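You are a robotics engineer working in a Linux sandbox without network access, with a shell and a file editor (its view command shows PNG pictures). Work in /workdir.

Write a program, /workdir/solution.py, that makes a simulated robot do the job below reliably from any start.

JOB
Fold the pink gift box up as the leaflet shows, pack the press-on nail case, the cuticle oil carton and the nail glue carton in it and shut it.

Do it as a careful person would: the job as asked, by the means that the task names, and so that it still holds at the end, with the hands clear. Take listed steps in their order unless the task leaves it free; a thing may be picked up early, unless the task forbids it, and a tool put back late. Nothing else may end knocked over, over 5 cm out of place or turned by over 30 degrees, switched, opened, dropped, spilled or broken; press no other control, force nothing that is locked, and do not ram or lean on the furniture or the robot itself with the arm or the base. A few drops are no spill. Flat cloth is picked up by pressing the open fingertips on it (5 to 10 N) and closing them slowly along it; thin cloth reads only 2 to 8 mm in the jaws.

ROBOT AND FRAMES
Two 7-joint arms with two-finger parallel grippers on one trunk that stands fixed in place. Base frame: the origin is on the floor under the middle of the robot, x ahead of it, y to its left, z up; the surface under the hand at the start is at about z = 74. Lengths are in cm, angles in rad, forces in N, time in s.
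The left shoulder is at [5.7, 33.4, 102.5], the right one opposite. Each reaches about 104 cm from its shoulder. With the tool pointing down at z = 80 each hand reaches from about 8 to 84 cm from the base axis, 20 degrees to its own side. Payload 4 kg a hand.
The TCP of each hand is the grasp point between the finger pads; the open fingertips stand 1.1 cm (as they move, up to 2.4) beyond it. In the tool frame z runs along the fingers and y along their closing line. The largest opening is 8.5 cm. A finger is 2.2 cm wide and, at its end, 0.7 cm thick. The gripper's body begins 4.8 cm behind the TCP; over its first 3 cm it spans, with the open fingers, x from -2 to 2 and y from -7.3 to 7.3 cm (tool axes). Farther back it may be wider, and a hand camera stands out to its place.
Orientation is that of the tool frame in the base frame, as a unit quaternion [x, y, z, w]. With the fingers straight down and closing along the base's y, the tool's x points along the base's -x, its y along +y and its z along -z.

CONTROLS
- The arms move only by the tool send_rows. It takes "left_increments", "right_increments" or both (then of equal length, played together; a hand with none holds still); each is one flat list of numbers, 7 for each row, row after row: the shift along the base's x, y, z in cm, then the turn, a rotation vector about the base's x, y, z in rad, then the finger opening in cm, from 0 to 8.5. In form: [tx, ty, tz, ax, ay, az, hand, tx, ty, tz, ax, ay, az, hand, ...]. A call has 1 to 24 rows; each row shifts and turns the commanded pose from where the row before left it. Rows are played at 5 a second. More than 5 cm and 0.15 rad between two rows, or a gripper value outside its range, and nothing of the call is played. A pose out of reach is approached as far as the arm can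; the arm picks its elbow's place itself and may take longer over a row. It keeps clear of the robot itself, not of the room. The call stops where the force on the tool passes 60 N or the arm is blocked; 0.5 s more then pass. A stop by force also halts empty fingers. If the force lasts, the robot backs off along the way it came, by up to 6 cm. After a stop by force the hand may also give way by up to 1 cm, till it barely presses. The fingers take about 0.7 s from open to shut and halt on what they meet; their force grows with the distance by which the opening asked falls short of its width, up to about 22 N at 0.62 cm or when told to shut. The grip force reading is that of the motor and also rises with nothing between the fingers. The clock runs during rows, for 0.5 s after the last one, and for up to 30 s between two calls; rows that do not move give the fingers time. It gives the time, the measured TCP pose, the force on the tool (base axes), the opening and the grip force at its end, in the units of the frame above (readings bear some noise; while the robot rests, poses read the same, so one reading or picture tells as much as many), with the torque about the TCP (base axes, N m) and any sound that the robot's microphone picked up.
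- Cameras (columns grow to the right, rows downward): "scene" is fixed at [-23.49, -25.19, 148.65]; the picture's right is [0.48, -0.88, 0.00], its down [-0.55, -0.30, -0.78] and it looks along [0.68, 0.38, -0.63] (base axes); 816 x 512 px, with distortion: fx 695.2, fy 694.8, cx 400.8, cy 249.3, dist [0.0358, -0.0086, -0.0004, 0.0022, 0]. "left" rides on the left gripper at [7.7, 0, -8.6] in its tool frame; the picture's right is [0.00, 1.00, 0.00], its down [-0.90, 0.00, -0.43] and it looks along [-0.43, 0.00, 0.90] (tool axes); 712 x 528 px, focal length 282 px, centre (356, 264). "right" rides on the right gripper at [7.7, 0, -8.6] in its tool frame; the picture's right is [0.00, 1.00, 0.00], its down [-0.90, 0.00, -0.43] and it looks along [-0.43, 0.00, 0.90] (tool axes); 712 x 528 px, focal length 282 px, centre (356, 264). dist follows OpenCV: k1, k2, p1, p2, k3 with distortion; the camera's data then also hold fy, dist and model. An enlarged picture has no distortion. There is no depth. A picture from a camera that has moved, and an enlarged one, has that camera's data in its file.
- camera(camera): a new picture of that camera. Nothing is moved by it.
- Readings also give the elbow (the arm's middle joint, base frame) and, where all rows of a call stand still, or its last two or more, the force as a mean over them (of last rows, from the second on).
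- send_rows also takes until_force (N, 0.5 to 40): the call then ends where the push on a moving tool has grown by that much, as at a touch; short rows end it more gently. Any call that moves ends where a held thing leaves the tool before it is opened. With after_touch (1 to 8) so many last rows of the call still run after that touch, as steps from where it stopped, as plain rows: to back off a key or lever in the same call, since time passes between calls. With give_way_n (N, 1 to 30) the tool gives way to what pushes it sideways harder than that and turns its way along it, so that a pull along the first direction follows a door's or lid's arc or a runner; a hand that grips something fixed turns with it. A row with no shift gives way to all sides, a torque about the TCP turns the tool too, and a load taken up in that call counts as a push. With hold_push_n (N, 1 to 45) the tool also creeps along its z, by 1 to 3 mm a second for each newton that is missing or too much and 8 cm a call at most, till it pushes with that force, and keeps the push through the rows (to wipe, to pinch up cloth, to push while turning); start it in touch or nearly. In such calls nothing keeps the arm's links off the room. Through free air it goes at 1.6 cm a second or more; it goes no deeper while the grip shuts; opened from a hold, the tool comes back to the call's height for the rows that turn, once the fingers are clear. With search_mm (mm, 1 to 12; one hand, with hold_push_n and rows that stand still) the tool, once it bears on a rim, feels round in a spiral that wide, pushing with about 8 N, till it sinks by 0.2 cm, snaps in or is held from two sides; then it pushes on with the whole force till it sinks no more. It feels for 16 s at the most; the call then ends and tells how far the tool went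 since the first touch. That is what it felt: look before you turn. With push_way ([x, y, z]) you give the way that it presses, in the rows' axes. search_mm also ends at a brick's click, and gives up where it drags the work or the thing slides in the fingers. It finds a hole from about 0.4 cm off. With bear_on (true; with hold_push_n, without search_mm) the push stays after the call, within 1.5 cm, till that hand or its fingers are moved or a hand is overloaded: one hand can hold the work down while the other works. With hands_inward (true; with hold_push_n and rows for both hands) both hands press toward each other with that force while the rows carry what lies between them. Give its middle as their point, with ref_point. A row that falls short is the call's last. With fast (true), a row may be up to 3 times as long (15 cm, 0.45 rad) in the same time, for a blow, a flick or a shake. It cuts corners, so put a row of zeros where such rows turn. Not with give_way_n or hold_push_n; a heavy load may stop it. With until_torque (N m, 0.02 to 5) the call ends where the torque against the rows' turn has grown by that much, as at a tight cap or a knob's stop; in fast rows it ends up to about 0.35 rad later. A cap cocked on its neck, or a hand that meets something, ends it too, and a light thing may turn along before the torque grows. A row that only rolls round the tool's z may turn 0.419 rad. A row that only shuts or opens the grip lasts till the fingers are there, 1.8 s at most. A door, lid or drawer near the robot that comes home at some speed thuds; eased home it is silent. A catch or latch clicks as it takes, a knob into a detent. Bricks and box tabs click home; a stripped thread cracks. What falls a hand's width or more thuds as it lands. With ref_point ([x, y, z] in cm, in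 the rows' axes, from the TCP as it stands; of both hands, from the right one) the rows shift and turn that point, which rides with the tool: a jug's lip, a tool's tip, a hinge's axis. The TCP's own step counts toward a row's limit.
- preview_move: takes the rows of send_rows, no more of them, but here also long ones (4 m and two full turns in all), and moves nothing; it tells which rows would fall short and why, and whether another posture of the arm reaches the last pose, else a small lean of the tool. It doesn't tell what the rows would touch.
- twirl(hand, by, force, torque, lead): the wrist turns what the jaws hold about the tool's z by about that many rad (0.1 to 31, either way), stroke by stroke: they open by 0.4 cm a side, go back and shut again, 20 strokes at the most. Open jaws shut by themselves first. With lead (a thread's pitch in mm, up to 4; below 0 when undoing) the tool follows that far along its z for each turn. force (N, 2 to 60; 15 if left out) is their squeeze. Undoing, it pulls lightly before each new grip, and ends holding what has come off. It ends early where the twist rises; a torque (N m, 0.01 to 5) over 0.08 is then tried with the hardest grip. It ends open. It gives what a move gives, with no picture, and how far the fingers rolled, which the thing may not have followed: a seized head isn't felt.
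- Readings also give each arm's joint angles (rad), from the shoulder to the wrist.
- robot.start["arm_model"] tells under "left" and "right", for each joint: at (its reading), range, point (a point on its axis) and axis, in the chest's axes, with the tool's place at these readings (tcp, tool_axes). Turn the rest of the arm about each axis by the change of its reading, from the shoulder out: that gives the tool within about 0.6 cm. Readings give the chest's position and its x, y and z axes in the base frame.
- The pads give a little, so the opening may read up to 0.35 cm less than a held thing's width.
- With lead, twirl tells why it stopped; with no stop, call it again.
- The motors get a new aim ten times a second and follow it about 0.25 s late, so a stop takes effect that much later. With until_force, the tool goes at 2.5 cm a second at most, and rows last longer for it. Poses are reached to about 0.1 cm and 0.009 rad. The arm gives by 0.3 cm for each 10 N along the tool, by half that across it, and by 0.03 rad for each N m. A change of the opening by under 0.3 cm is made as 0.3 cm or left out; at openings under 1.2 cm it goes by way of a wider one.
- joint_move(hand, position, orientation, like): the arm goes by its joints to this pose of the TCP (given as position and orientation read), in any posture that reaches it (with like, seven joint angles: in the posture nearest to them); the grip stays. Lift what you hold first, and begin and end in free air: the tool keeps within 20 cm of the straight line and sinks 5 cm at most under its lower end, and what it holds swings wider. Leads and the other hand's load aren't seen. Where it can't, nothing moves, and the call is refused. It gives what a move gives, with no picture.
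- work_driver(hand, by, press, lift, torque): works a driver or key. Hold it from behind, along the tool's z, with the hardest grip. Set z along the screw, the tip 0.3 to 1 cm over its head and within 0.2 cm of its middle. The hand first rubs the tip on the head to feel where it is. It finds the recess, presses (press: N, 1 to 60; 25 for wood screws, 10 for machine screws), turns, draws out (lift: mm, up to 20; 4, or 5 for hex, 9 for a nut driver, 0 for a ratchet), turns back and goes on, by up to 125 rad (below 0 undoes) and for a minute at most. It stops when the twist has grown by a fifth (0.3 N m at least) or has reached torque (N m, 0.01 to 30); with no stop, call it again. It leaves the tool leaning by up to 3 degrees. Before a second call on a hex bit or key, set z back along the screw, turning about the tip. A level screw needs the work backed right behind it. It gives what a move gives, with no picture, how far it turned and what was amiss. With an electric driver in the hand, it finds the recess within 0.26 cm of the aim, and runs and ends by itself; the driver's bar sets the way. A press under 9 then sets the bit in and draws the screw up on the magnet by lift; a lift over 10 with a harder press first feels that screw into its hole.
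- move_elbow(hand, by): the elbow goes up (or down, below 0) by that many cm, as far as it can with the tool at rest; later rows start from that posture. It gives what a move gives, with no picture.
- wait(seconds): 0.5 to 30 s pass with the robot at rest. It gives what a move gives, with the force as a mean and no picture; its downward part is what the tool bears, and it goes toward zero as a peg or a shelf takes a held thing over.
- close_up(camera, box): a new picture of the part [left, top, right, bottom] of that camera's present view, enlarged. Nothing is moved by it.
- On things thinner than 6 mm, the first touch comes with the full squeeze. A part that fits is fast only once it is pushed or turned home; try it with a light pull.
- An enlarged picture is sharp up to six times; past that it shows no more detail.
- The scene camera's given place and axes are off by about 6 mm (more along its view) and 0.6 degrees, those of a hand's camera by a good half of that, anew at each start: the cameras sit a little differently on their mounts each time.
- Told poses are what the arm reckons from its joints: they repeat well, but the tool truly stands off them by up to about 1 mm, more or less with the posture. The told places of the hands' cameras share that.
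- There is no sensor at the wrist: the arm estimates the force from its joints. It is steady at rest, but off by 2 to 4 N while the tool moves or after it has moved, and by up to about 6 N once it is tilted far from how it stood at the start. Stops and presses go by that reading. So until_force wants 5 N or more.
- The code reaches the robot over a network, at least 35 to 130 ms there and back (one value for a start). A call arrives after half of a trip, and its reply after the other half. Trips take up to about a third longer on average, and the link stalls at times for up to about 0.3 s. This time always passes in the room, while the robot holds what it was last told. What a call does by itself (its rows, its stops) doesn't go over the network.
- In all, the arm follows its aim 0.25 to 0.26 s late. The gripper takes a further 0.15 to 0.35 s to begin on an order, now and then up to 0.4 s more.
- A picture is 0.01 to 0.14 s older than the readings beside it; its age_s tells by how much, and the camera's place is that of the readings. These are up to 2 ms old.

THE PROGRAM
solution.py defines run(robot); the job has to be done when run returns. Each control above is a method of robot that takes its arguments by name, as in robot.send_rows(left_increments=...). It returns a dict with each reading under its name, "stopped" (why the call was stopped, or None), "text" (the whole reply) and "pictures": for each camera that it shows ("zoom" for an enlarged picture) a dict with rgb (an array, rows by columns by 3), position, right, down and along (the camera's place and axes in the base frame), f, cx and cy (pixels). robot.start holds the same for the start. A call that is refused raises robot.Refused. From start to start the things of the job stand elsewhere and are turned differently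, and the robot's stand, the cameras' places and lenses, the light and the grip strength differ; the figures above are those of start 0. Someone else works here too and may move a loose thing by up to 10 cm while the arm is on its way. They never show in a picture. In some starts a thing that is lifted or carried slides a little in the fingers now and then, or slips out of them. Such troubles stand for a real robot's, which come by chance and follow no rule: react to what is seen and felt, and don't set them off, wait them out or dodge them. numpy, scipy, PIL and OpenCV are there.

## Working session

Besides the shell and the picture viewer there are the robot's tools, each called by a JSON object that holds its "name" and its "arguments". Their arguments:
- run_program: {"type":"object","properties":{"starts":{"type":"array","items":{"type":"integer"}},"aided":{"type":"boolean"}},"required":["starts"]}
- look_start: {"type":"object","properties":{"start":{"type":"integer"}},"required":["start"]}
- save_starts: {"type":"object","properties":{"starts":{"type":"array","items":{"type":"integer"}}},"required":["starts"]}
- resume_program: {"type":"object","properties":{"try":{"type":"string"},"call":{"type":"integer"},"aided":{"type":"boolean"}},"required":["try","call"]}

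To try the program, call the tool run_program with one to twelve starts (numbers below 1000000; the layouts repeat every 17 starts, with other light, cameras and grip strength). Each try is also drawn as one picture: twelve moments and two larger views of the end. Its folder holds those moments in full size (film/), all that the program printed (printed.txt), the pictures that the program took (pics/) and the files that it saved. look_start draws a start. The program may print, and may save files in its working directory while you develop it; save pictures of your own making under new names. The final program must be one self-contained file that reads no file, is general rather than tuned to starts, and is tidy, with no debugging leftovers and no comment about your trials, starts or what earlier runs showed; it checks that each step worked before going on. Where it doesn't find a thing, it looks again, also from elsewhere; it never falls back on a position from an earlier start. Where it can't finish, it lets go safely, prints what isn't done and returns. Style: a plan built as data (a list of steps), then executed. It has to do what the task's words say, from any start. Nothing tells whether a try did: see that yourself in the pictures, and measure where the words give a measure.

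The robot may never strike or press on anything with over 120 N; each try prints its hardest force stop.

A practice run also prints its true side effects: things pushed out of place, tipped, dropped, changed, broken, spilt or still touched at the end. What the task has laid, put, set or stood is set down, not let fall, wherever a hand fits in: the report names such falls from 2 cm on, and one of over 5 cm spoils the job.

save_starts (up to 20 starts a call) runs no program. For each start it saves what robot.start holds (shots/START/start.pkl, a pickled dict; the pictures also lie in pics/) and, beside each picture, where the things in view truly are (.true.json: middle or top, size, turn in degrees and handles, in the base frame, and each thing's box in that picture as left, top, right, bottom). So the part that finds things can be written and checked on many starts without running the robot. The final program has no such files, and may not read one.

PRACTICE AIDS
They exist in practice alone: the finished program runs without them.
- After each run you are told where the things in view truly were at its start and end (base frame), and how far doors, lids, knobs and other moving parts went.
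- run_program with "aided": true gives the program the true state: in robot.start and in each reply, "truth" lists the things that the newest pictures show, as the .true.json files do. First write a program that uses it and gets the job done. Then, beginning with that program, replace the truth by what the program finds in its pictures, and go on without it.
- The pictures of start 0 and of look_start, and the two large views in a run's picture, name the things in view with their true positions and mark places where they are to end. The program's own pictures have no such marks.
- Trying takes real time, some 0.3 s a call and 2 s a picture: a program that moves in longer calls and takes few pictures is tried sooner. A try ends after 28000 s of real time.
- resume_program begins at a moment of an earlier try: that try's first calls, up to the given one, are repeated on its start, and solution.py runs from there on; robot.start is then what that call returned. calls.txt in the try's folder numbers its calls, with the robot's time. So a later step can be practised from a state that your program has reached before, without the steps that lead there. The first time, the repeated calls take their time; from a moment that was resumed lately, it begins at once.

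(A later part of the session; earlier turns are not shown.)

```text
truly, at the start (base frame, cm): pink gift box middle [48.6, 17.8, 74.1], turned -75.0 degrees; press-on nail case middle [42.1, -5.2, 75.6], turned -97.0 degrees; pink gift box inside top [48.8, 17.8, 74.3], turned -75.0 degrees; cuticle oil carton middle [41.1, -13.1, 75.8], turned 173.0 degrees; nail glue carton middle [40.3, -19.9, 75.6], turned 173.0 degrees; pink gift box left side middle [46.0, 27.8, 74.1], turned to 0.0 degrees (shut 90.0, open 0.0); order board middle [41.2, -12.3, 74.4], turned 173.0 degrees; pink gift box left back ear middle [54.0, 29.8, 74.1], turned to 0.0 degrees (shut 90.0, open 0.0); pink gift box left front ear middle [37.8, 25.6, 74.1], turned to -0.0 degrees (shut 90.0, open 0.0); pink gift box back wall middle [56.7, 19.9, 74.1], turned to -0.0 degrees (shut 90.0, open 0.0); pink gift box front wall middle [40.6, 15.7, 74.1], turned to -0.0 degrees (shut 90.0, open 0.0); pink gift box wall top middle [38.2, 15.1, 74.1], turned to -0.0 degrees (shut 90.0, open 0.0); pink gift box left lid wing middle [62.2, 30.9, 74.1], turned to 0.0 degrees (shut 90.0, open 0.0); pink gift box inner wall middle [35.8, 14.4, 74.1], turned to -0.0 degrees (shut 90.0, open 0.0); pink gift box lid middle [64.2, 21.8, 74.1], turned to -0.0 degrees (shut 90.0, open 0.0); pink gift box right side middle [51.2, 7.8, 74.1], turned to 0.0 degrees (shut 90.0, open 0.0)
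truly, at the end (base frame, cm): pink gift box middle [44.8, 15.6, 74.1], turned -84.0 degrees; pink gift box inside top [45.0, 15.6, 74.3], turned -84.0 degrees; pink gift box left lid wing middle [44.6, 23.2, 76.5], turned to 93.1 degrees (shut 90.0, open 0.0); pink gift box left side middle [44.0, 23.7, 76.3], turned to 89.8 degrees (shut 90.0, open 0.0); pink gift box right lid wing middle [46.2, 8.0, 76.5], turned to 91.1 degrees (shut 90.0, open 0.0); pink gift box right side middle [45.7, 7.5, 76.3], turned to 89.8 degrees (shut 90.0, open 0.0); pink gift box lid middle [45.5, 15.7, 78.1], turned to 96.0 degrees (shut 90.0, open 0.0); pink gift box wall top middle [39.0, 15.0, 78.4], turned to 91.8 degrees (shut 90.0, open 0.0); pink gift box inner wall middle [39.4, 15.0, 76.3], turned to 87.2 degrees (shut 90.0, open 0.0); pink gift box back wall middle [51.1, 16.2, 76.3], turned to 87.3 degrees (shut 90.0, open 0.0); pink gift box front wall middle [38.7, 15.0, 76.3], turned to 89.3 degrees (shut 90.0, open 0.0); pink gift box lid flap middle [39.9, 15.1, 76.1], turned to 83.4 degrees (shut 90.0, open 0.0); order board middle [41.2, -12.3, 74.4], turned 173.0 degrees; gift box leaflet middle [72.5, 54.8, 87.3], turned -107.0 degrees
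truly, parts that move: pink gift box left side turns from 90 (shut) to 0 (open) degrees: 0 at the start, 0 to 159.1 on the way, 89.8 at the end; pink gift box left back ear turns from 90 (shut) to 0 (open) degrees: 0 at the start, -73 to 147.3 on the way, 89.3 at the end; pink gift box left front ear turns from 90 (shut) to 0 (open) degrees: -0 at the start, -73.1 to 147.6 on the way, 89.5 at the end; pink gift box back wall turns from 90 (shut) to 0 (open) degrees: -0 at the start, -0.2 to 90.6 on the way, 87.3 at the end; pink gift box front wall turns from 90 (shut) to 0 (open) degrees: -0 at the start, -0 to 90.7 on the way, 89.3 at the end; pink gift box wall top turns from 90 (shut) to 0 (open) degrees: -0 at the start, -0 to 97.4 on the way, 91.8 at the end; pink gift box left lid wing turns from 90 (shut) to 0 (open) degrees: 0 at the start, 0 to 164.6 on the way, 93.1 at the end; pink gift box inner wall turns from 90 (shut) to 0 (open) degrees: -0 at the start, -0 to 110.6 on the way, 87.2 at the end
packing the nail glue carton: the nail glue carton has slipped from the fingers
packing the nail glue carton: not done yet
The box is folded, packed and shut.

start 535590: the program ran to its end; ended at 1184 s after 518 calls; force stops 0; side effects: none; picture: runs/104_start535590/film.png
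truly, at the start (base frame, cm): pink gift box middle [39.1, 18.8, 74.1], turned -98.0 degrees; press-on nail case middle [51.3, -16.7, 75.6], turned -176.0 degrees; pink gift box inside top [39.3, 18.7, 74.3], turned -98.0 degrees; cuticle oil carton middle [43.3, -17.3, 75.8], turned 94.0 degrees; nail glue carton middle [36.5, -17.7, 75.6], turned 94.0 degrees; pink gift box left lid wing middle [56.7, 25.5, 74.1], turned to 0.0 degrees (shut 90.0, open 0.0); pink gift box left back ear middle [48.8, 27.7, 74.1], turned to 0.0 degrees (shut 90.0, open 0.0); pink gift box lid middle [55.0, 16.4, 74.1], turned to -0.0 degrees (shut 90.0, open 0.0); pink gift box back wall middle [47.3, 17.5, 74.1], turned to -0.0 degrees (shut 90.0, open 0.0); pink gift box lid flap middle [62.3, 15.3, 74.1], turned to 0.0 degrees (shut 90.0, open 0.0); pink gift box left side middle [40.6, 29.0, 74.1], turned to 0.0 degrees (shut 90.0, open 0.0); pink gift box right lid wing middle [54.0, 7.2, 74.1], turned to 0.0 degrees (shut 90.0, open 0.0); pink gift box right back ear middle [45.8, 7.4, 74.1], turned to 0.0 degrees (shut 90.0, open 0.0); order board middle [44.1, -17.2, 74.4], turned 94.0 degrees; pink gift box left front ear middle [32.2, 30.2, 74.1], turned to -0.0 degrees (shut 90.0, open 0.0); pink gift box right side middle [37.6, 8.5, 74.1], turned to 0.0 degrees (shut 90.0, open 0.0)
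truly, at the end (base frame, cm): pink gift box middle [43.2, 11.4, 74.1], turned -85.0 degrees; pink gift box inside top [43.4, 11.4, 74.3], turned -85.0 degrees; pink gift box left lid wing middle [43.0, 19.0, 76.5], turned to 92.6 degrees (shut 90.0, open 0.0); pink gift box left side middle [42.4, 19.5, 76.3], turned to 89.8 degrees (shut 90.0, open 0.0); pink gift box right lid wing middle [44.5, 3.8, 76.5], turned to 91.5 degrees (shut 90.0, open 0.0); pink gift box right side middle [44.0, 3.3, 76.3], turned to 89.8 degrees (shut 90.0, open 0.0); pink gift box lid middle [43.9, 11.5, 78.1], turned to 96.0 degrees (shut 90.0, open 0.0); pink gift box wall top middle [37.4, 10.8, 78.4], turned to 90.9 degrees (shut 90.0, open 0.0); pink gift box back wall middle [49.4, 12.0, 76.3], turned to 87.3 degrees (shut 90.0, open 0.0); pink gift box inner wall middle [37.8, 10.9, 76.3], turned to 88.3 degrees (shut 90.0, open 0.0); pink gift box front wall middle [37.1, 10.8, 76.3], turned to 89.3 degrees (shut 90.0, open 0.0); pink gift box lid flap middle [38.2, 10.9, 76.1], turned to 83.3 degrees (shut 90.0, open 0.0); order board middle [44.1, -17.2, 74.4], turned 94.0 degrees; gift box leaflet middle [70.3, 52.6, 87.3], turned -93.0 degrees
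truly, parts that move: pink gift box left lid wing turns from 90 (shut) to 0 (open) degrees: 0 at the start, 0 to 163.7 on the way, 92.6 at the end; pink gift box left back ear turns from 90 (shut) to 0 (open) degrees: 0 at the start, -76 to 146.5 on the way, 89.4 at the end; pink gift box lid turns from 90 (shut) to 0 (open) degrees: -0 at the start, -0.3 to 96.1 on the way, 96 at the end; pink gift box back wall turns from 90 (shut) to 0 (open) degrees: -0 at the start, -0.2 to 90.6 on the way, 87.3 at the end; pink gift box lid flap turns from 90 (shut) to 0 (open) degrees: 0 at the start, 0 to 100.2 on the way, 83.3 at the end; pink gift box left side turns from 90 (shut) to 0 (open) degrees: 0 at the start, 0 to 160 on the way, 89.8 at the end; pink gift box right lid wing turns from 90 (shut) to 0 (open) degrees: 0 at the start, 0 to 161.9 on the way, 91.5 at the end; pink gift box right back ear turns from 90 (shut) to 0 (open) degrees: 0 at the start, -69.1 to 147.5 on the way, 89.4 at the end
raising the front wall: not done yet
folding the left wing: not done yet
packing the press-on nail case: the press-on nail case has slipped from the fingers
packing the press-on nail case: not done yet
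packing the cuticle oil carton: the cuticle oil carton is not between the fingers
packing the cuticle oil carton: not done yet
packing the nail glue carton: the nail glue carton has slipped from the fingers
packing the nail glue carton: not done yet
The box is folded, packed and shut.

start 545826: the program ran to its end; ended at 1003 s after 430 calls; force stops 0; side effects: none; picture: runs/104_start545826/film.png
truly, at the start (base frame, cm): pink gift box middle [39.7, 1.9, 74.2], turned 45.0 degrees; press-on nail case middle [42.9, -33.2, 75.7], turned 117.0 degrees; pink gift box inside top [39.6, 2.0, 74.3], turned 45.0 degrees; cuticle oil carton middle [39.3, -26.0, 75.8], turned 27.0 degrees; nail glue carton middle [36.2, -20.0, 75.7], turned 27.0 degrees; pink gift box back wall middle [33.8, 7.8, 74.2], turned to -0.0 degrees (shut 90.0, open 0.0); pink gift box left side middle [32.4, -5.4, 74.2], turned to -0.2 degrees (shut 90.0, open 0.0); pink gift box front wall middle [45.6, -3.9, 74.2], turned to -0.0 degrees (shut 90.0, open 0.0); pink gift box left back ear middle [26.6, 0.5, 74.2], turned to 0.0 degrees (shut 90.0, open 0.0); pink gift box right side middle [47.0, 9.2, 74.2], turned to 0.0 degrees (shut 90.0, open 0.0); pink gift box wall top middle [47.4, -5.7, 74.2], turned to -0.0 degrees (shut 90.0, open 0.0); pink gift box left front ear middle [38.5, -11.4, 74.2], turned to -0.2 degrees (shut 90.0, open 0.0); pink gift box right back ear middle [41.1, 15.0, 74.2], turned to 0.0 degrees (shut 90.0, open 0.0); pink gift box inner wall middle [49.1, -7.4, 74.2], turned to -0.0 degrees (shut 90.0, open 0.0); pink gift box lid middle [28.3, 13.3, 74.2], turned to 0.0 degrees (shut 90.0, open 0.0); pink gift box right front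 ear middle [53.0, 3.2, 74.2], turned to -0.0 degrees (shut 90.0, open 0.0)
truly, at the end (base frame, cm): pink gift box middle [40.9, 2.4, 74.1], turned -84.0 degrees; pink gift box inside top [41.1, 2.4, 74.3], turned -84.0 degrees; pink gift box left lid wing middle [40.7, 10.0, 76.5], turned to 91.9 degrees (shut 90.0, open 0.0); pink gift box right lid wing middle [42.2, -5.2, 76.5], turned to 92.4 degrees (shut 90.0, open 0.0); pink gift box right side middle [41.7, -5.8, 76.3], turned to 89.8 degrees (shut 90.0, open 0.0); pink gift box left side middle [40.1, 10.5, 76.3], turned to 89.8 degrees (shut 90.0, open 0.0); pink gift box lid middle [41.6, 2.4, 78.1], turned to 96.0 degrees (shut 90.0, open 0.0); pink gift box wall top middle [35.1, 1.8, 78.4], turned to 90.7 degrees (shut 90.0, open 0.0); pink gift box inner wall middle [35.4, 1.8, 76.3], turned to 88.5 degrees (shut 90.0, open 0.0); pink gift box front wall middle [34.7, 1.7, 76.3], turned to 89.3 degrees (shut 90.0, open 0.0); pink gift box back wall middle [47.1, 3.0, 76.3], turned to 87.3 degrees (shut 90.0, open 0.0); pink gift box lid flap middle [35.9, 1.9, 76.1], turned to 83.2 degrees (shut 90.0, open 0.0); order board middle [39.5, -26.7, 74.4], turned 28.0 degrees; gift box leaflet middle [66.9, 43.7, 87.3], turned -100.0 degrees
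truly, parts that move: pink gift box back wall turns from 90 (shut) to 0 (open) degrees: -0 at the start, -0.2 to 90.6 on the way, 87.3 at the end; pink gift box left side turns from 90 (shut) to 0 (open) degrees: -0.2 at the start, -0.2 to 158.5 on the way, 89.8 at the end; pink gift box front wall turns from 90 (shut) to 0 (open) degrees: -0 at the start, -0 to 90.7 on the way, 89.3 at the end; pink gift box left back ear turns from 90 (shut) to 0 (open) degrees: 0 at the start, -71.1 to 147.7 on the way, 89.4 at the end; pink gift box right side turns from 90 (shut) to 0 (open) degrees: 0 at the start, 0 to 159.1 on the way, 89.8 at the end; pink gift box wall top turns from 90 (shut) to 0 (open) degrees: -0 at the start, -0 to 93.7 on the way, 90.7 at the end; pink gift box left front ear turns from 90 (shut) to 0 (open) degrees: -0.2 at the start, -71.2 to 147.7 on the way, 89.5 at the end; pink gift box right back ear turns from 90 (shut) to 0 (open) degrees: 0 at the start, -73.1 to 147.8 on the way, 89.4 at the end
The box is folded, packed and shut.

start 550944: the program ran to its end; ended at 955 s after 427 calls; force stops 0; side effects: none; picture: runs/104_start550944/film.png
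truly, at the start (base frame, cm): pink gift box middle [52.8, 23.2, 74.1], turned -105.0 degrees; press-on nail case middle [45.4, -18.5, 75.6], turned 117.0 degrees; pink gift box inside top [53.0, 23.1, 74.3], turned -105.0 degrees; cuticle oil carton middle [41.8, -11.4, 75.8], turned 27.0 degrees; nail glue carton middle [38.7, -5.3, 75.6], turned 27.0 degrees; pink gift box front wall middle [44.7, 25.3, 74.1], turned to -0.0 degrees (shut 90.0, open 0.0); pink gift box wall top middle [42.3, 26.0, 74.1], turned to -0.0 degrees (shut 90.0, open 0.0); pink gift box inner wall middle [40.0, 26.6, 74.1], turned to -0.0 degrees (shut 90.0, open 0.0); pink gift box right side middle [50.1, 13.2, 74.1], turned to 0.0 degrees (shut 90.0, open 0.0); pink gift box right front ear middle [41.9, 15.5, 74.1], turned to -0.0 degrees (shut 90.0, open 0.0); pink gift box left side middle [55.5, 33.1, 74.1], turned to 0.0 degrees (shut 90.0, open 0.0); pink gift box back wall middle [60.8, 21.0, 74.1], turned to -0.0 degrees (shut 90.0, open 0.0); pink gift box left front ear middle [47.2, 35.3, 74.1], turned to -0.0 degrees (shut 90.0, open 0.0); pink gift box right back ear middle [58.1, 11.1, 74.1], turned to 0.0 degrees (shut 90.0, open 0.0); order board middle [42.1, -12.1, 74.4], turned 27.0 degrees; pink gift box left back ear middle [63.5, 30.9, 74.1], turned to 0.0 degrees (shut 90.0, open 0.0)
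truly, at the end (base frame, cm): pink gift box middle [45.0, 17.1, 74.1], turned -84.0 degrees; pink gift box inside top [45.2, 17.1, 74.3], turned -84.0 degrees; pink gift box left lid wing middle [44.7, 24.8, 76.5], turned to 91.6 degrees (shut 90.0, open 0.0); pink gift box right lid wing middle [46.3, 9.6, 76.5], turned to 92.7 degrees (shut 90.0, open 0.0); pink gift box right side middle [45.8, 9.0, 76.3], turned to 89.7 degrees (shut 90.0, open 0.0); pink gift box left side middle [44.2, 25.2, 76.3], turned to 89.7 degrees (shut 90.0, open 0.0); pink gift box lid middle [45.7, 17.2, 78.1], turned to 95.7 degrees (shut 90.0, open 0.0); pink gift box wall top middle [39.2, 16.5, 78.4], turned to 90.8 degrees (shut 90.0, open 0.0); pink gift box inner wall middle [39.5, 16.6, 76.3], turned to 88.4 degrees (shut 90.0, open 0.0); pink gift box front wall middle [38.8, 16.5, 76.3], turned to 89.3 degrees (shut 90.0, open 0.0); pink gift box lid flap middle [40.0, 16.6, 76.1], turned to 83.7 degrees (shut 90.0, open 0.0); pink gift box back wall middle [51.2, 17.8, 76.3], turned to 87.6 degrees (shut 90.0, open 0.0); order board middle [42.1, -12.1, 74.4], turned 27.0 degrees; gift box leaflet middle [70.5, 58.8, 87.3], turned -84.0 degrees
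truly, parts that move: pink gift box front wall turns from 90 (shut) to 0 (open) degrees: -0 at the start, -0 to 90.9 on the way, 89.3 at the end; pink gift box wall top turns from 90 (shut) to 0 (open) degrees: -0 at the start, -0 to 93.8 on the way, 90.8 at the end; pink gift box inner wall turns from 90 (shut) to 0 (open) degrees: -0 at the start, -0 to 120.6 on the way, 88.4 at the end; pink gift box right side turns from 90 (shut) to 0 (open) degrees: 0 at the start, 0 to 157.5 on the way, 89.7 at the end; pink gift box right front ear turns from 90 (shut) to 0 (open) degrees: -0 at the start, -67.7 to 145.7 on the way, 89.5 at the end; pink gift box left side turns from 90 (shut) to 0 (open) degrees: 0 at the start, 0 to 158.6 on the way, 89.7 at the end; pink gift box back wall turns from 90 (shut) to 0 (open) degrees: -0 at the start, -0.1 to 90.6 on the way, 87.6 at the end; pink gift box left front ear turns from 90 (shut) to 0 (open) degrees: -0 at the start, -71.7 to 148.4 on the way, 89.5 at the end
The box is folded, packed and shut.

start 566298: the program ran to its end; ended at 966 s after 427 calls; force stops 0; side effects: none; picture: runs/104_start566298/film.png
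truly, at the start (base frame, cm): pink gift box middle [37.3, 3.8, 74.1], turned -98.0 degrees; press-on nail case middle [46.6, -30.1, 75.6], turned 156.0 degrees; pink gift box inside top [37.5, 3.8, 74.3], turned -98.0 degrees; cuticle oil carton middle [39.3, -26.8, 75.8], turned 66.0 degrees; nail glue carton middle [33.1, -24.0, 75.6], turned 66.0 degrees; pink gift box left lid wing middle [54.8, 10.7, 74.1], turned to 0.0 degrees (shut 90.0, open 0.0); pink gift box lid middle [53.3, 1.5, 74.1], turned to -0.0 degrees (shut 90.0, open 0.0); pink gift box left back ear middle [46.9, 12.8, 74.1], turned to 0.0 degrees (shut 90.0, open 0.0); pink gift box back wall middle [45.5, 2.6, 74.1], turned to -0.0 degrees (shut 90.0, open 0.0); pink gift box lid flap middle [60.5, 0.5, 74.1], turned to 0.0 degrees (shut 90.0, open 0.0); pink gift box right lid wing middle [52.2, -7.7, 74.1], turned to 0.0 degrees (shut 90.0, open 0.0); pink gift box left side middle [38.7, 14.0, 74.1], turned to 0.0 degrees (shut 90.0, open 0.0); pink gift box right back ear middle [44.0, -7.5, 74.1], turned to 0.0 degrees (shut 90.0, open 0.0); pink gift box right side middle [35.8, -6.4, 74.1], turned to 0.0 degrees (shut 90.0, open 0.0); pink gift box left front ear middle [30.3, 15.2, 74.1], turned to -0.0 degrees (shut 90.0, open 0.0); pink gift box front wall middle [29.0, 5.0, 74.1], turned to -0.0 degrees (shut 90.0, open 0.0)
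truly, at the end (base frame, cm): pink gift box middle [37.6, -3.3, 74.1], turned -84.0 degrees; pink gift box inside top [37.7, -3.3, 74.3], turned -84.0 degrees; pink gift box left lid wing middle [37.3, 4.3, 76.5], turned to 91.3 degrees (shut 90.0, open 0.0); pink gift box left side middle [36.7, 4.8, 76.3], turned to 89.8 degrees (shut 90.0, open 0.0); pink gift box right lid wing middle [38.9, -10.9, 76.5], turned to 92.1 degrees (shut 90.0, open 0.0); pink gift box right side middle [38.4, -11.5, 76.3], turned to 89.8 degrees (shut 90.0, open 0.0); pink gift box lid middle [38.3, -3.3, 78.1], turned to 96.0 degrees (shut 90.0, open 0.0); pink gift box wall top middle [31.8, -4.0, 78.4], turned to 90.9 degrees (shut 90.0, open 0.0); order board middle [40.0, -27.1, 74.4], turned 66.0 degrees; pink gift box back wall middle [43.8, -2.7, 76.3], turned to 87.3 degrees (shut 90.0, open 0.0); pink gift box inner wall middle [32.1, -3.9, 76.3], turned to 88.2 degrees (shut 90.0, open 0.0); pink gift box front wall middle [31.4, -4.0, 76.3], turned to 89.3 degrees (shut 90.0, open 0.0); pink gift box lid flap middle [32.6, -3.9, 76.1], turned to 83.4 degrees (shut 90.0, open 0.0); gift box leaflet middle [63.7, 37.8, 87.3], turned -74.0 degrees
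truly, parts that move: pink gift box left lid wing turns from 90 (shut) to 0 (open) degrees: 0 at the start, 0 to 161.6 on the way, 91.3 at the end; pink gift box lid turns from 90 (shut) to 0 (open) degrees: -0 at the start, -0.2 to 96.2 on the way, 96 at the end; pink gift box left back ear turns from 90 (shut) to 0 (open) degrees: 0 at the start, -75.5 to 147.1 on the way, 89.3 at the end; pink gift box back wall turns from 90 (shut) to 0 (open) degrees: -0 at the start, -0.2 to 90.6 on the way, 87.3 at the end; pink gift box lid flap turns from 90 (shut) to 0 (open) degrees: 0 at the start, 0 to 99.8 on the way, 83.4 at the end; pink gift box right lid wing turns from 90 (shut) to 0 (open) degrees: 0 at the start, 0 to 162.8 on the way, 92.1 at the end; pink gift box left side turns from 90 (shut) to 0 (open) degrees: 0 at the start, 0 to 159.8 on the way, 89.8 at the end; pink gift box right back ear turns from 90 (shut) to 0 (open) degrees: 0 at the start, -72.4 to 146.6 on the way, 89.4 at the end
The box is folded, packed and shut.

start 571416: the program ran to its end; ended at 958 s after 427 calls; force stops 0; side effects: none; picture: runs/104_start571416/film.png
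truly, at the start (base frame, cm): pink gift box middle [45.9, 14.9, 74.1], turned -111.0 degrees; press-on nail case middle [44.9, -30.3, 75.6], turned 66.0 degrees; pink gift box inside top [46.0, 14.8, 74.3], turned -111.0 degrees; cuticle oil carton middle [48.2, -23.0, 75.8], turned -24.0 degrees; nail glue carton middle [51.0, -16.8, 75.6], turned -24.0 degrees; pink gift box right side middle [42.1, 5.2, 74.1], turned to 0.0 degrees (shut 90.0, open 0.0); pink gift box front wall middle [38.1, 17.9, 74.1], turned to -0.0 degrees (shut 90.0, open 0.0); pink gift box back wall middle [53.6, 11.8, 74.1], turned to -0.0 degrees (shut 90.0, open 0.0); pink gift box right front ear middle [34.2, 8.4, 74.1], turned to -0.0 degrees (shut 90.0, open 0.0); pink gift box right back ear middle [49.8, 2.3, 74.1], turned to 0.0 degrees (shut 90.0, open 0.0); pink gift box wall top middle [35.8, 18.8, 74.1], turned to -0.0 degrees (shut 90.0, open 0.0); order board middle [47.9, -23.8, 74.4], turned -24.0 degrees; pink gift box inner wall middle [33.5, 19.7, 74.1], turned to -0.0 degrees (shut 90.0, open 0.0); pink gift box left side middle [49.6, 24.5, 74.1], turned to 0.0 degrees (shut 90.0, open 0.0); pink gift box left front ear middle [41.6, 27.6, 74.1], turned to -0.0 degrees (shut 90.0, open 0.0); pink gift box left back ear middle [57.3, 21.5, 74.1], turned to 0.0 degrees (shut 90.0, open 0.0)
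truly, at the end (base frame, cm): pink gift box middle [44.1, 13.7, 74.1], turned -84.0 degrees; pink gift box inside top [44.2, 13.7, 74.3], turned -84.0 degrees; pink gift box left lid wing middle [43.8, 21.3, 76.5], turned to 92.1 degrees (shut 90.0, open 0.0); pink gift box left side middle [43.3, 21.8, 76.3], turned to 90.0 degrees (shut 90.0, open 0.0); pink gift box right lid wing middle [45.4, 6.1, 76.5], turned to 90.1 degrees (shut 90.0, open 0.0); pink gift box right side middle [44.9, 5.5, 76.3], turned to 89.8 degrees (shut 90.0, open 0.0); pink gift box lid middle [44.8, 13.7, 78.1], turned to 96.0 degrees (shut 90.0, open 0.0); pink gift box wall top middle [38.2, 13.1, 78.4], turned to 91.1 degrees (shut 90.0, open 0.0); pink gift box back wall middle [50.3, 14.3, 76.3], turned to 87.3 degrees (shut 90.0, open 0.0); pink gift box inner wall middle [38.6, 13.1, 76.3], turned to 89.4 degrees (shut 90.0, open 0.0); pink gift box front wall middle [37.9, 13.1, 76.3], turned to 89.4 degrees (shut 90.0, open 0.0); pink gift box lid flap middle [39.0, 13.2, 76.1], turned to 81.6 degrees (shut 90.0, open 0.0); order board middle [47.9, -23.8, 74.4], turned -24.0 degrees; gift box leaflet middle [74.8, 46.7, 87.3], turned -79.0 degrees
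truly, parts that move: pink gift box right side turns from 90 (shut) to 0 (open) degrees: 0 at the start, 0 to 157.9 on the way, 89.8 at the end; pink gift box front wall turns from 90 (shut) to 0 (open) degrees: -0 at the start, -0 to 90.7 on the way, 89.4 at the end; pink gift box back wall turns from 90 (shut) to 0 (open) degrees: -0 at the start, -0.6 to 90.7 on the way, 87.3 at the end; pink gift box right front ear turns from 90 (shut) to 0 (open) degrees: -0 at the start, -69.1 to 148.4 on the way, 89.5 at the end; pink gift box right back ear turns from 90 (shut) to 0 (open) degrees: 0 at the start, -69 to 148.5 on the way, 89.4 at the end; pink gift box wall top turns from 90 (shut) to 0 (open) degrees: -0 at the start, -0 to 93.8 on the way, 91.1 at the end; pink gift box inner wall turns from 90 (shut) to 0 (open) degrees: -0 at the start, -0 to 122.9 on the way, 89.4 at the end; pink gift box left side turns from 90 (shut) to 0 (open) degrees: 0 at the start, 0 to 159.7 on the way, 90 at the end
The box is folded, packed and shut.

start 576534: the program ran to its end; ended at 973 s after 447 calls; force stops 0; side effects: none; picture: runs/104_start576534/film.png
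truly, at the start (base frame, cm): pink gift box middle [50.5, 16.4, 74.1], turned -102.0 degrees; press-on nail case middle [43.4, -4.7, 75.6], turned -97.0 degrees; pink gift box inside top [50.7, 16.4, 74.3], turned -102.0 degrees; cuticle oil carton middle [42.4, -12.6, 75.8], turned 173.0 degrees; nail glue carton middle [41.5, -19.4, 75.6], turned 173.0 degrees; pink gift box left front ear middle [44.2, 28.2, 74.1], turned to -0.0 degrees (shut 90.0, open 0.0); pink gift box left side middle [52.6, 26.5, 74.1], turned to 0.0 degrees (shut 90.0, open 0.0); pink gift box front wall middle [42.4, 18.1, 74.1], turned to -0.0 degrees (shut 90.0, open 0.0); order board middle [42.5, -11.8, 74.4], turned 173.0 degrees; pink gift box wall top middle [39.9, 18.6, 74.1], turned to -0.0 degrees (shut 90.0, open 0.0); pink gift box inner wall middle [37.5, 19.1, 74.1], turned to -0.0 degrees (shut 90.0, open 0.0); pink gift box left back ear middle [60.7, 24.8, 74.1], turned to 0.0 degrees (shut 90.0, open 0.0); pink gift box back wall middle [58.7, 14.7, 74.1], turned to -0.0 degrees (shut 90.0, open 0.0); pink gift box right front ear middle [40.1, 8.0, 74.1], turned to -0.0 degrees (shut 90.0, open 0.0); pink gift box right side middle [48.4, 6.3, 74.1], turned to 0.0 degrees (shut 90.0, open 0.0); pink gift box left lid wing middle [68.4, 22.2, 74.1], turned to 0.0 degrees (shut 90.0, open 0.0)
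truly, at the end (base frame, cm): pink gift box middle [44.8, 14.6, 74.1], turned -84.0 degrees; pink gift box inside top [45.0, 14.6, 74.3], turned -84.0 degrees; pink gift box left lid wing middle [44.6, 22.2, 76.5], turned to 93.1 degrees (shut 90.0, open 0.0); pink gift box right lid wing middle [46.1, 7.0, 76.5], turned to 90.6 degrees (shut 90.0, open 0.0); pink gift box right side middle [45.6, 6.5, 76.3], turned to 89.8 degrees (shut 90.0, open 0.0); pink gift box left side middle [44.0, 22.7, 76.3], turned to 89.8 degrees (shut 90.0, open 0.0); pink gift box lid middle [45.5, 14.7, 78.1], turned to 96.0 degrees (shut 90.0, open 0.0); pink gift box wall top middle [39.0, 14.0, 78.4], turned to 90.8 degrees (shut 90.0, open 0.0); pink gift box inner wall middle [39.4, 14.1, 76.3], turned to 88.3 degrees (shut 90.0, open 0.0); pink gift box back wall middle [51.0, 15.2, 76.3], turned to 87.3 degrees (shut 90.0, open 0.0); pink gift box front wall middle [38.7, 14.0, 76.3], turned to 89.3 degrees (shut 90.0, open 0.0); pink gift box lid flap middle [39.8, 14.1, 76.1], turned to 83.4 degrees (shut 90.0, open 0.0); order board middle [42.5, -11.8, 74.4], turned 173.0 degrees; gift box leaflet middle [75.5, 54.3, 87.3], turned -90.0 degrees
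truly, parts that move: pink gift box left front ear turns from 90 (shut) to 0 (open) degrees: -0 at the start, -73.5 to 147.2 on the way, 89.5 at the end; pink gift box left side turns from 90 (shut) to 0 (open) degrees: 0 at the start, 0 to 159.2 on the way, 89.8 at the end; pink gift box front wall turns from 90 (shut) to 0 (open) degrees: -0 at the start, -0 to 90.7 on the way, 89.3 at the end; pink gift box wall top turns from 90 (shut) to 0 (open) degrees: -0 at the start, -0 to 93.7 on the way, 90.8 at the end; pink gift box inner wall turns from 90 (shut) to 0 (open) degrees: -0 at the start, -0 to 126.7 on the way, 88.3 at the end; pink gift box left back ear turns from 90 (shut) to 0 (open) degrees: 0 at the start, -73.4 to 147.1 on the way, 89.4 at the end; pink gift box back wall turns from 90 (shut) to 0 (open) degrees: -0 at the start, -0.3 to 90.6 on the way, 87.3 at the end; pink gift box right front ear turns from 90 (shut) to 0 (open) degrees: -0 at the start, -72.1 to 147 on the way, 89.5 at the end
packing the press-on nail case: the fingers do not get round the press-on nail case
packing the press-on nail case: not done yet
The box is folded, packed and shut.

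start 586770: the program ran to its end; ended at 1058 s after 479 calls; force stops 0; side effects: none; picture: runs/104_start586770/film.png
truly, at the start (base frame, cm): pink gift box middle [44.6, 23.1, 74.1], turned -93.0 degrees; press-on nail case middle [45.9, -9.3, 75.6], turned -129.0 degrees; pink gift box inside top [44.8, 23.1, 74.3], turned -93.0 degrees; cuticle oil carton middle [40.9, -15.5, 75.8], turned 141.0 degrees; nail glue carton middle [36.7, -20.8, 75.6], turned 141.0 degrees; pink gift box back wall middle [52.9, 22.7, 74.1], turned to -0.0 degrees (shut 90.0, open 0.0); pink gift box left side middle [45.1, 33.4, 74.1], turned to 0.0 degrees (shut 90.0, open 0.0); pink gift box left back ear middle [53.3, 33.0, 74.1], turned to 0.0 degrees (shut 90.0, open 0.0); order board middle [41.4, -14.9, 74.4], turned 141.0 degrees; pink gift box front wall middle [36.3, 23.5, 74.1], turned to -0.0 degrees (shut 90.0, open 0.0); pink gift box lid middle [60.7, 22.3, 74.1], turned to -0.0 degrees (shut 90.0, open 0.0); pink gift box right side middle [44.1, 12.8, 74.1], turned to 0.0 degrees (shut 90.0, open 0.0); pink gift box right back ear middle [52.3, 12.4, 74.1], turned to 0.0 degrees (shut 90.0, open 0.0); pink gift box left front ear middle [36.6, 33.8, 74.1], turned to -0.0 degrees (shut 90.0, open 0.0); pink gift box wall top middle [33.8, 23.6, 74.1], turned to -0.0 degrees (shut 90.0, open 0.0); pink gift box left lid wing middle [61.4, 31.6, 74.1], turned to 0.0 degrees (shut 90.0, open 0.0)
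truly, at the end (base frame, cm): pink gift box middle [45.1, 14.6, 74.1], turned -84.0 degrees; pink gift box inside top [45.3, 14.6, 74.3], turned -84.0 degrees; pink gift box left lid wing middle [44.9, 22.2, 76.5], turned to 93.2 degrees (shut 90.0, open 0.0); pink gift box left side middle [44.3, 22.7, 76.3], turned to 89.8 degrees (shut 90.0, open 0.0); pink gift box right lid wing middle [46.4, 7.0, 76.5], turned to 90.5 degrees (shut 90.0, open 0.0); pink gift box right side middle [45.9, 6.5, 76.3], turned to 89.8 degrees (shut 90.0, open 0.0); pink gift box lid middle [45.8, 14.7, 78.1], turned to 96.0 degrees (shut 90.0, open 0.0); pink gift box wall top middle [39.3, 14.0, 78.4], turned to 90.8 degrees (shut 90.0, open 0.0); pink gift box back wall middle [51.3, 15.3, 76.3], turned to 87.3 degrees (shut 90.0, open 0.0); pink gift box inner wall middle [39.7, 14.1, 76.3], turned to 88.2 degrees (shut 90.0, open 0.0); pink gift box front wall middle [39.0, 14.0, 76.3], turned to 89.3 degrees (shut 90.0, open 0.0); pink gift box lid flap middle [40.1, 14.1, 76.1], turned to 83.4 degrees (shut 90.0, open 0.0); order board middle [41.4, -14.9, 74.4], turned 141.0 degrees; gift box leaflet middle [70.7, 55.8, 87.3], turned -89.0 degrees
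truly, parts that move: pink gift box back wall turns from 90 (shut) to 0 (open) degrees: -0 at the start, -0.7 to 90.6 on the way, 87.3 at the end; pink gift box left side turns from 90 (shut) to 0 (open) degrees: 0 at the start, 0 to 159.6 on the way, 89.8 at the end; pink gift box left back ear turns from 90 (shut) to 0 (open) degrees: 0 at the start, -74.7 to 145.8 on the way, 89.4 at the end; pink gift box front wall turns from 90 (shut) to 0 (open) degrees: -0 at the start, -0 to 90.7 on the way, 89.3 at the end; pink gift box lid turns from 90 (shut) to 0 (open) degrees: -0 at the start, -0.2 to 96.2 on the way, 96 at the end; pink gift box right side turns from 90 (shut) to 0 (open) degrees: 0 at the start, 0 to 157.9 on the way, 89.8 at the end; pink gift box right back ear turns from 90 (shut) to 0 (open) degrees: 0 at the start, -69.2 to 147.9 on the way, 89.3 at the end; pink gift box left front ear turns from 90 (shut) to 0 (open) degrees: -0 at the start, -74.8 to 146.1 on the way, 89.5 at the end
raising the right side: not done yet
packing the press-on nail case: the press-on nail case has slipped from the fingers
packing the press-on nail case: not done yet
packing the press-on nail case: the press-on nail case has slipped from the fingers
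packing the press-on nail case: not done yet
The box is folded, packed and shut.

start 591888: the program ran to its end; ended at 974 s after 428 calls; force stops 0; side effects: none; picture: runs/104_start591888/film.png
truly, at the start (base frame, cm): pink gift box middle [52.1, 24.0, 74.1], turned -118.0 degrees; press-on nail case middle [60.0, -2.9, 75.6], turned -134.0 degrees; pink gift box inside top [52.2, 23.9, 74.3], turned -118.0 degrees; cuticle oil carton middle [54.4, -8.7, 75.8], turned 136.0 degrees; nail glue carton middle [49.7, -13.6, 75.6], turned 136.0 degrees; order board middle [55.0, -8.1, 74.4], turned 136.0 degrees; pink gift box front wall middle [44.7, 27.9, 74.1], turned to -0.0 degrees (shut 90.0, open 0.0); pink gift box right lid wing middle [62.2, 8.1, 74.1], turned to 0.0 degrees (shut 90.0, open 0.0); pink gift box wall top middle [42.5, 29.1, 74.1], turned to -0.0 degrees (shut 90.0, open 0.0); pink gift box right back ear middle [54.5, 11.0, 74.1], turned to 0.0 degrees (shut 90.0, open 0.0); pink gift box inner wall middle [40.4, 30.3, 74.1], turned to -0.0 degrees (shut 90.0, open 0.0); pink gift box right side middle [47.2, 14.9, 74.1], turned to 0.0 degrees (shut 90.0, open 0.0); pink gift box right front ear middle [39.7, 18.9, 74.1], turned to -0.0 degrees (shut 90.0, open 0.0); pink gift box left side middle [56.9, 33.1, 74.1], turned to 0.0 degrees (shut 90.0, open 0.0); pink gift box left front ear middle [49.4, 37.1, 74.1], turned to -0.0 degrees (shut 90.0, open 0.0); pink gift box back wall middle [59.4, 20.1, 74.1], turned to -0.0 degrees (shut 90.0, open 0.0)
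truly, at the end (base frame, cm): pink gift box middle [44.2, 17.7, 74.1], turned -84.0 degrees; pink gift box inside top [44.3, 17.7, 74.3], turned -84.0 degrees; pink gift box left lid wing middle [43.9, 25.3, 76.5], turned to 93.0 degrees (shut 90.0, open 0.0); pink gift box left side middle [43.4, 25.8, 76.3], turned to 89.8 degrees (shut 90.0, open 0.0); pink gift box right lid wing middle [45.4, 10.1, 76.5], turned to 92.1 degrees (shut 90.0, open 0.0); pink gift box right side middle [45.0, 9.5, 76.3], turned to 89.8 degrees (shut 90.0, open 0.0); pink gift box lid middle [44.9, 17.7, 78.1], turned to 95.9 degrees (shut 90.0, open 0.0); pink gift box wall top middle [38.3, 17.1, 78.4], turned to 91.7 degrees (shut 90.0, open 0.0); pink gift box inner wall middle [38.7, 17.1, 76.3], turned to 87.5 degrees (shut 90.0, open 0.0); pink gift box back wall middle [50.4, 18.3, 76.3], turned to 87.3 degrees (shut 90.0, open 0.0); pink gift box lid flap middle [39.2, 17.2, 76.1], turned to 83.4 degrees (shut 90.0, open 0.0); pink gift box front wall middle [38.0, 17.1, 76.3], turned to 89.3 degrees (shut 90.0, open 0.0); order board middle [55.0, -8.1, 74.4], turned 136.0 degrees
truly, parts that move: pink gift box front wall turns from 90 (shut) to 0 (open) degrees: -0 at the start, -0 to 90.8 on the way, 89.3 at the end; pink gift box right lid wing turns from 90 (shut) to 0 (open) degrees: 0 at the start, 0 to 162.5 on the way, 92.1 at the end; pink gift box wall top turns from 90 (shut) to 0 (open) degrees: -0 at the start, -0 to 97.6 on the way, 91.7 at the end; pink gift box right back ear turns from 90 (shut) to 0 (open) degrees: 0 at the start, -68 to 148.6 on the way, 89.3 at the end; pink gift box inner wall turns from 90 (shut) to 0 (open) degrees: -0 at the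 start, -0 to 109.7 on the way, 87.5 at the end; pink gift box right side turns from 90 (shut) to 0 (open) degrees: 0 at the start, 0 to 157.6 on the way, 89.8 at the end; pink gift box right front ear turns from 90 (shut) to 0 (open) degrees: -0 at the start, -68.1 to 146.4 on the way, 89.5 at the end; pink gift box left side turns from 90 (shut) to 0 (open) degrees: 0 at the start, 0 to 159 on the way, 89.8 at the end
The box is folded, packed and shut.
```

```bash
cd /workdir && cmp solution.py data/final4.py && echo same && python -m py_compile solution.py && wc solution.py && grep -nE "open\(|truth|pickle|imwrite|\.save\(" solution.py | head; ls runs | tail -14; ls runs/104_start535590 | head -20
```

```text
same
 1370  7598 63442 solution.py
102_start471018
103_start435514
104_start515118
104_start520236
104_start525354
104_start530472
104_start535590
104_start545826
104_start550944
104_start566298
104_start571416
104_start576534
104_start586770
104_start591888
calls.txt
film
film.png
pics
printed.txt
solution.py
```

View /workdir/runs/104_start535590/film.png

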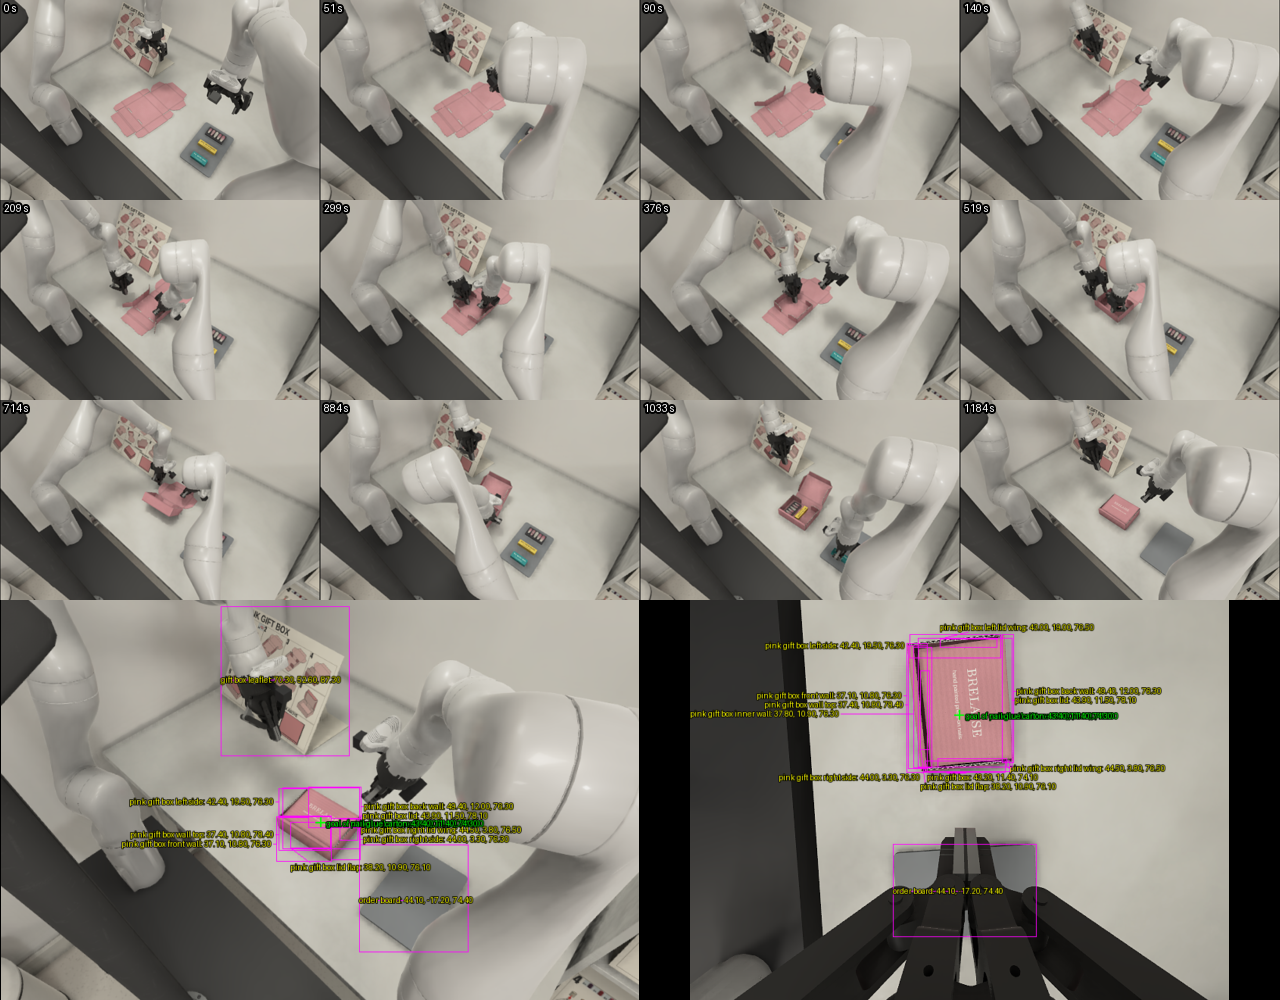

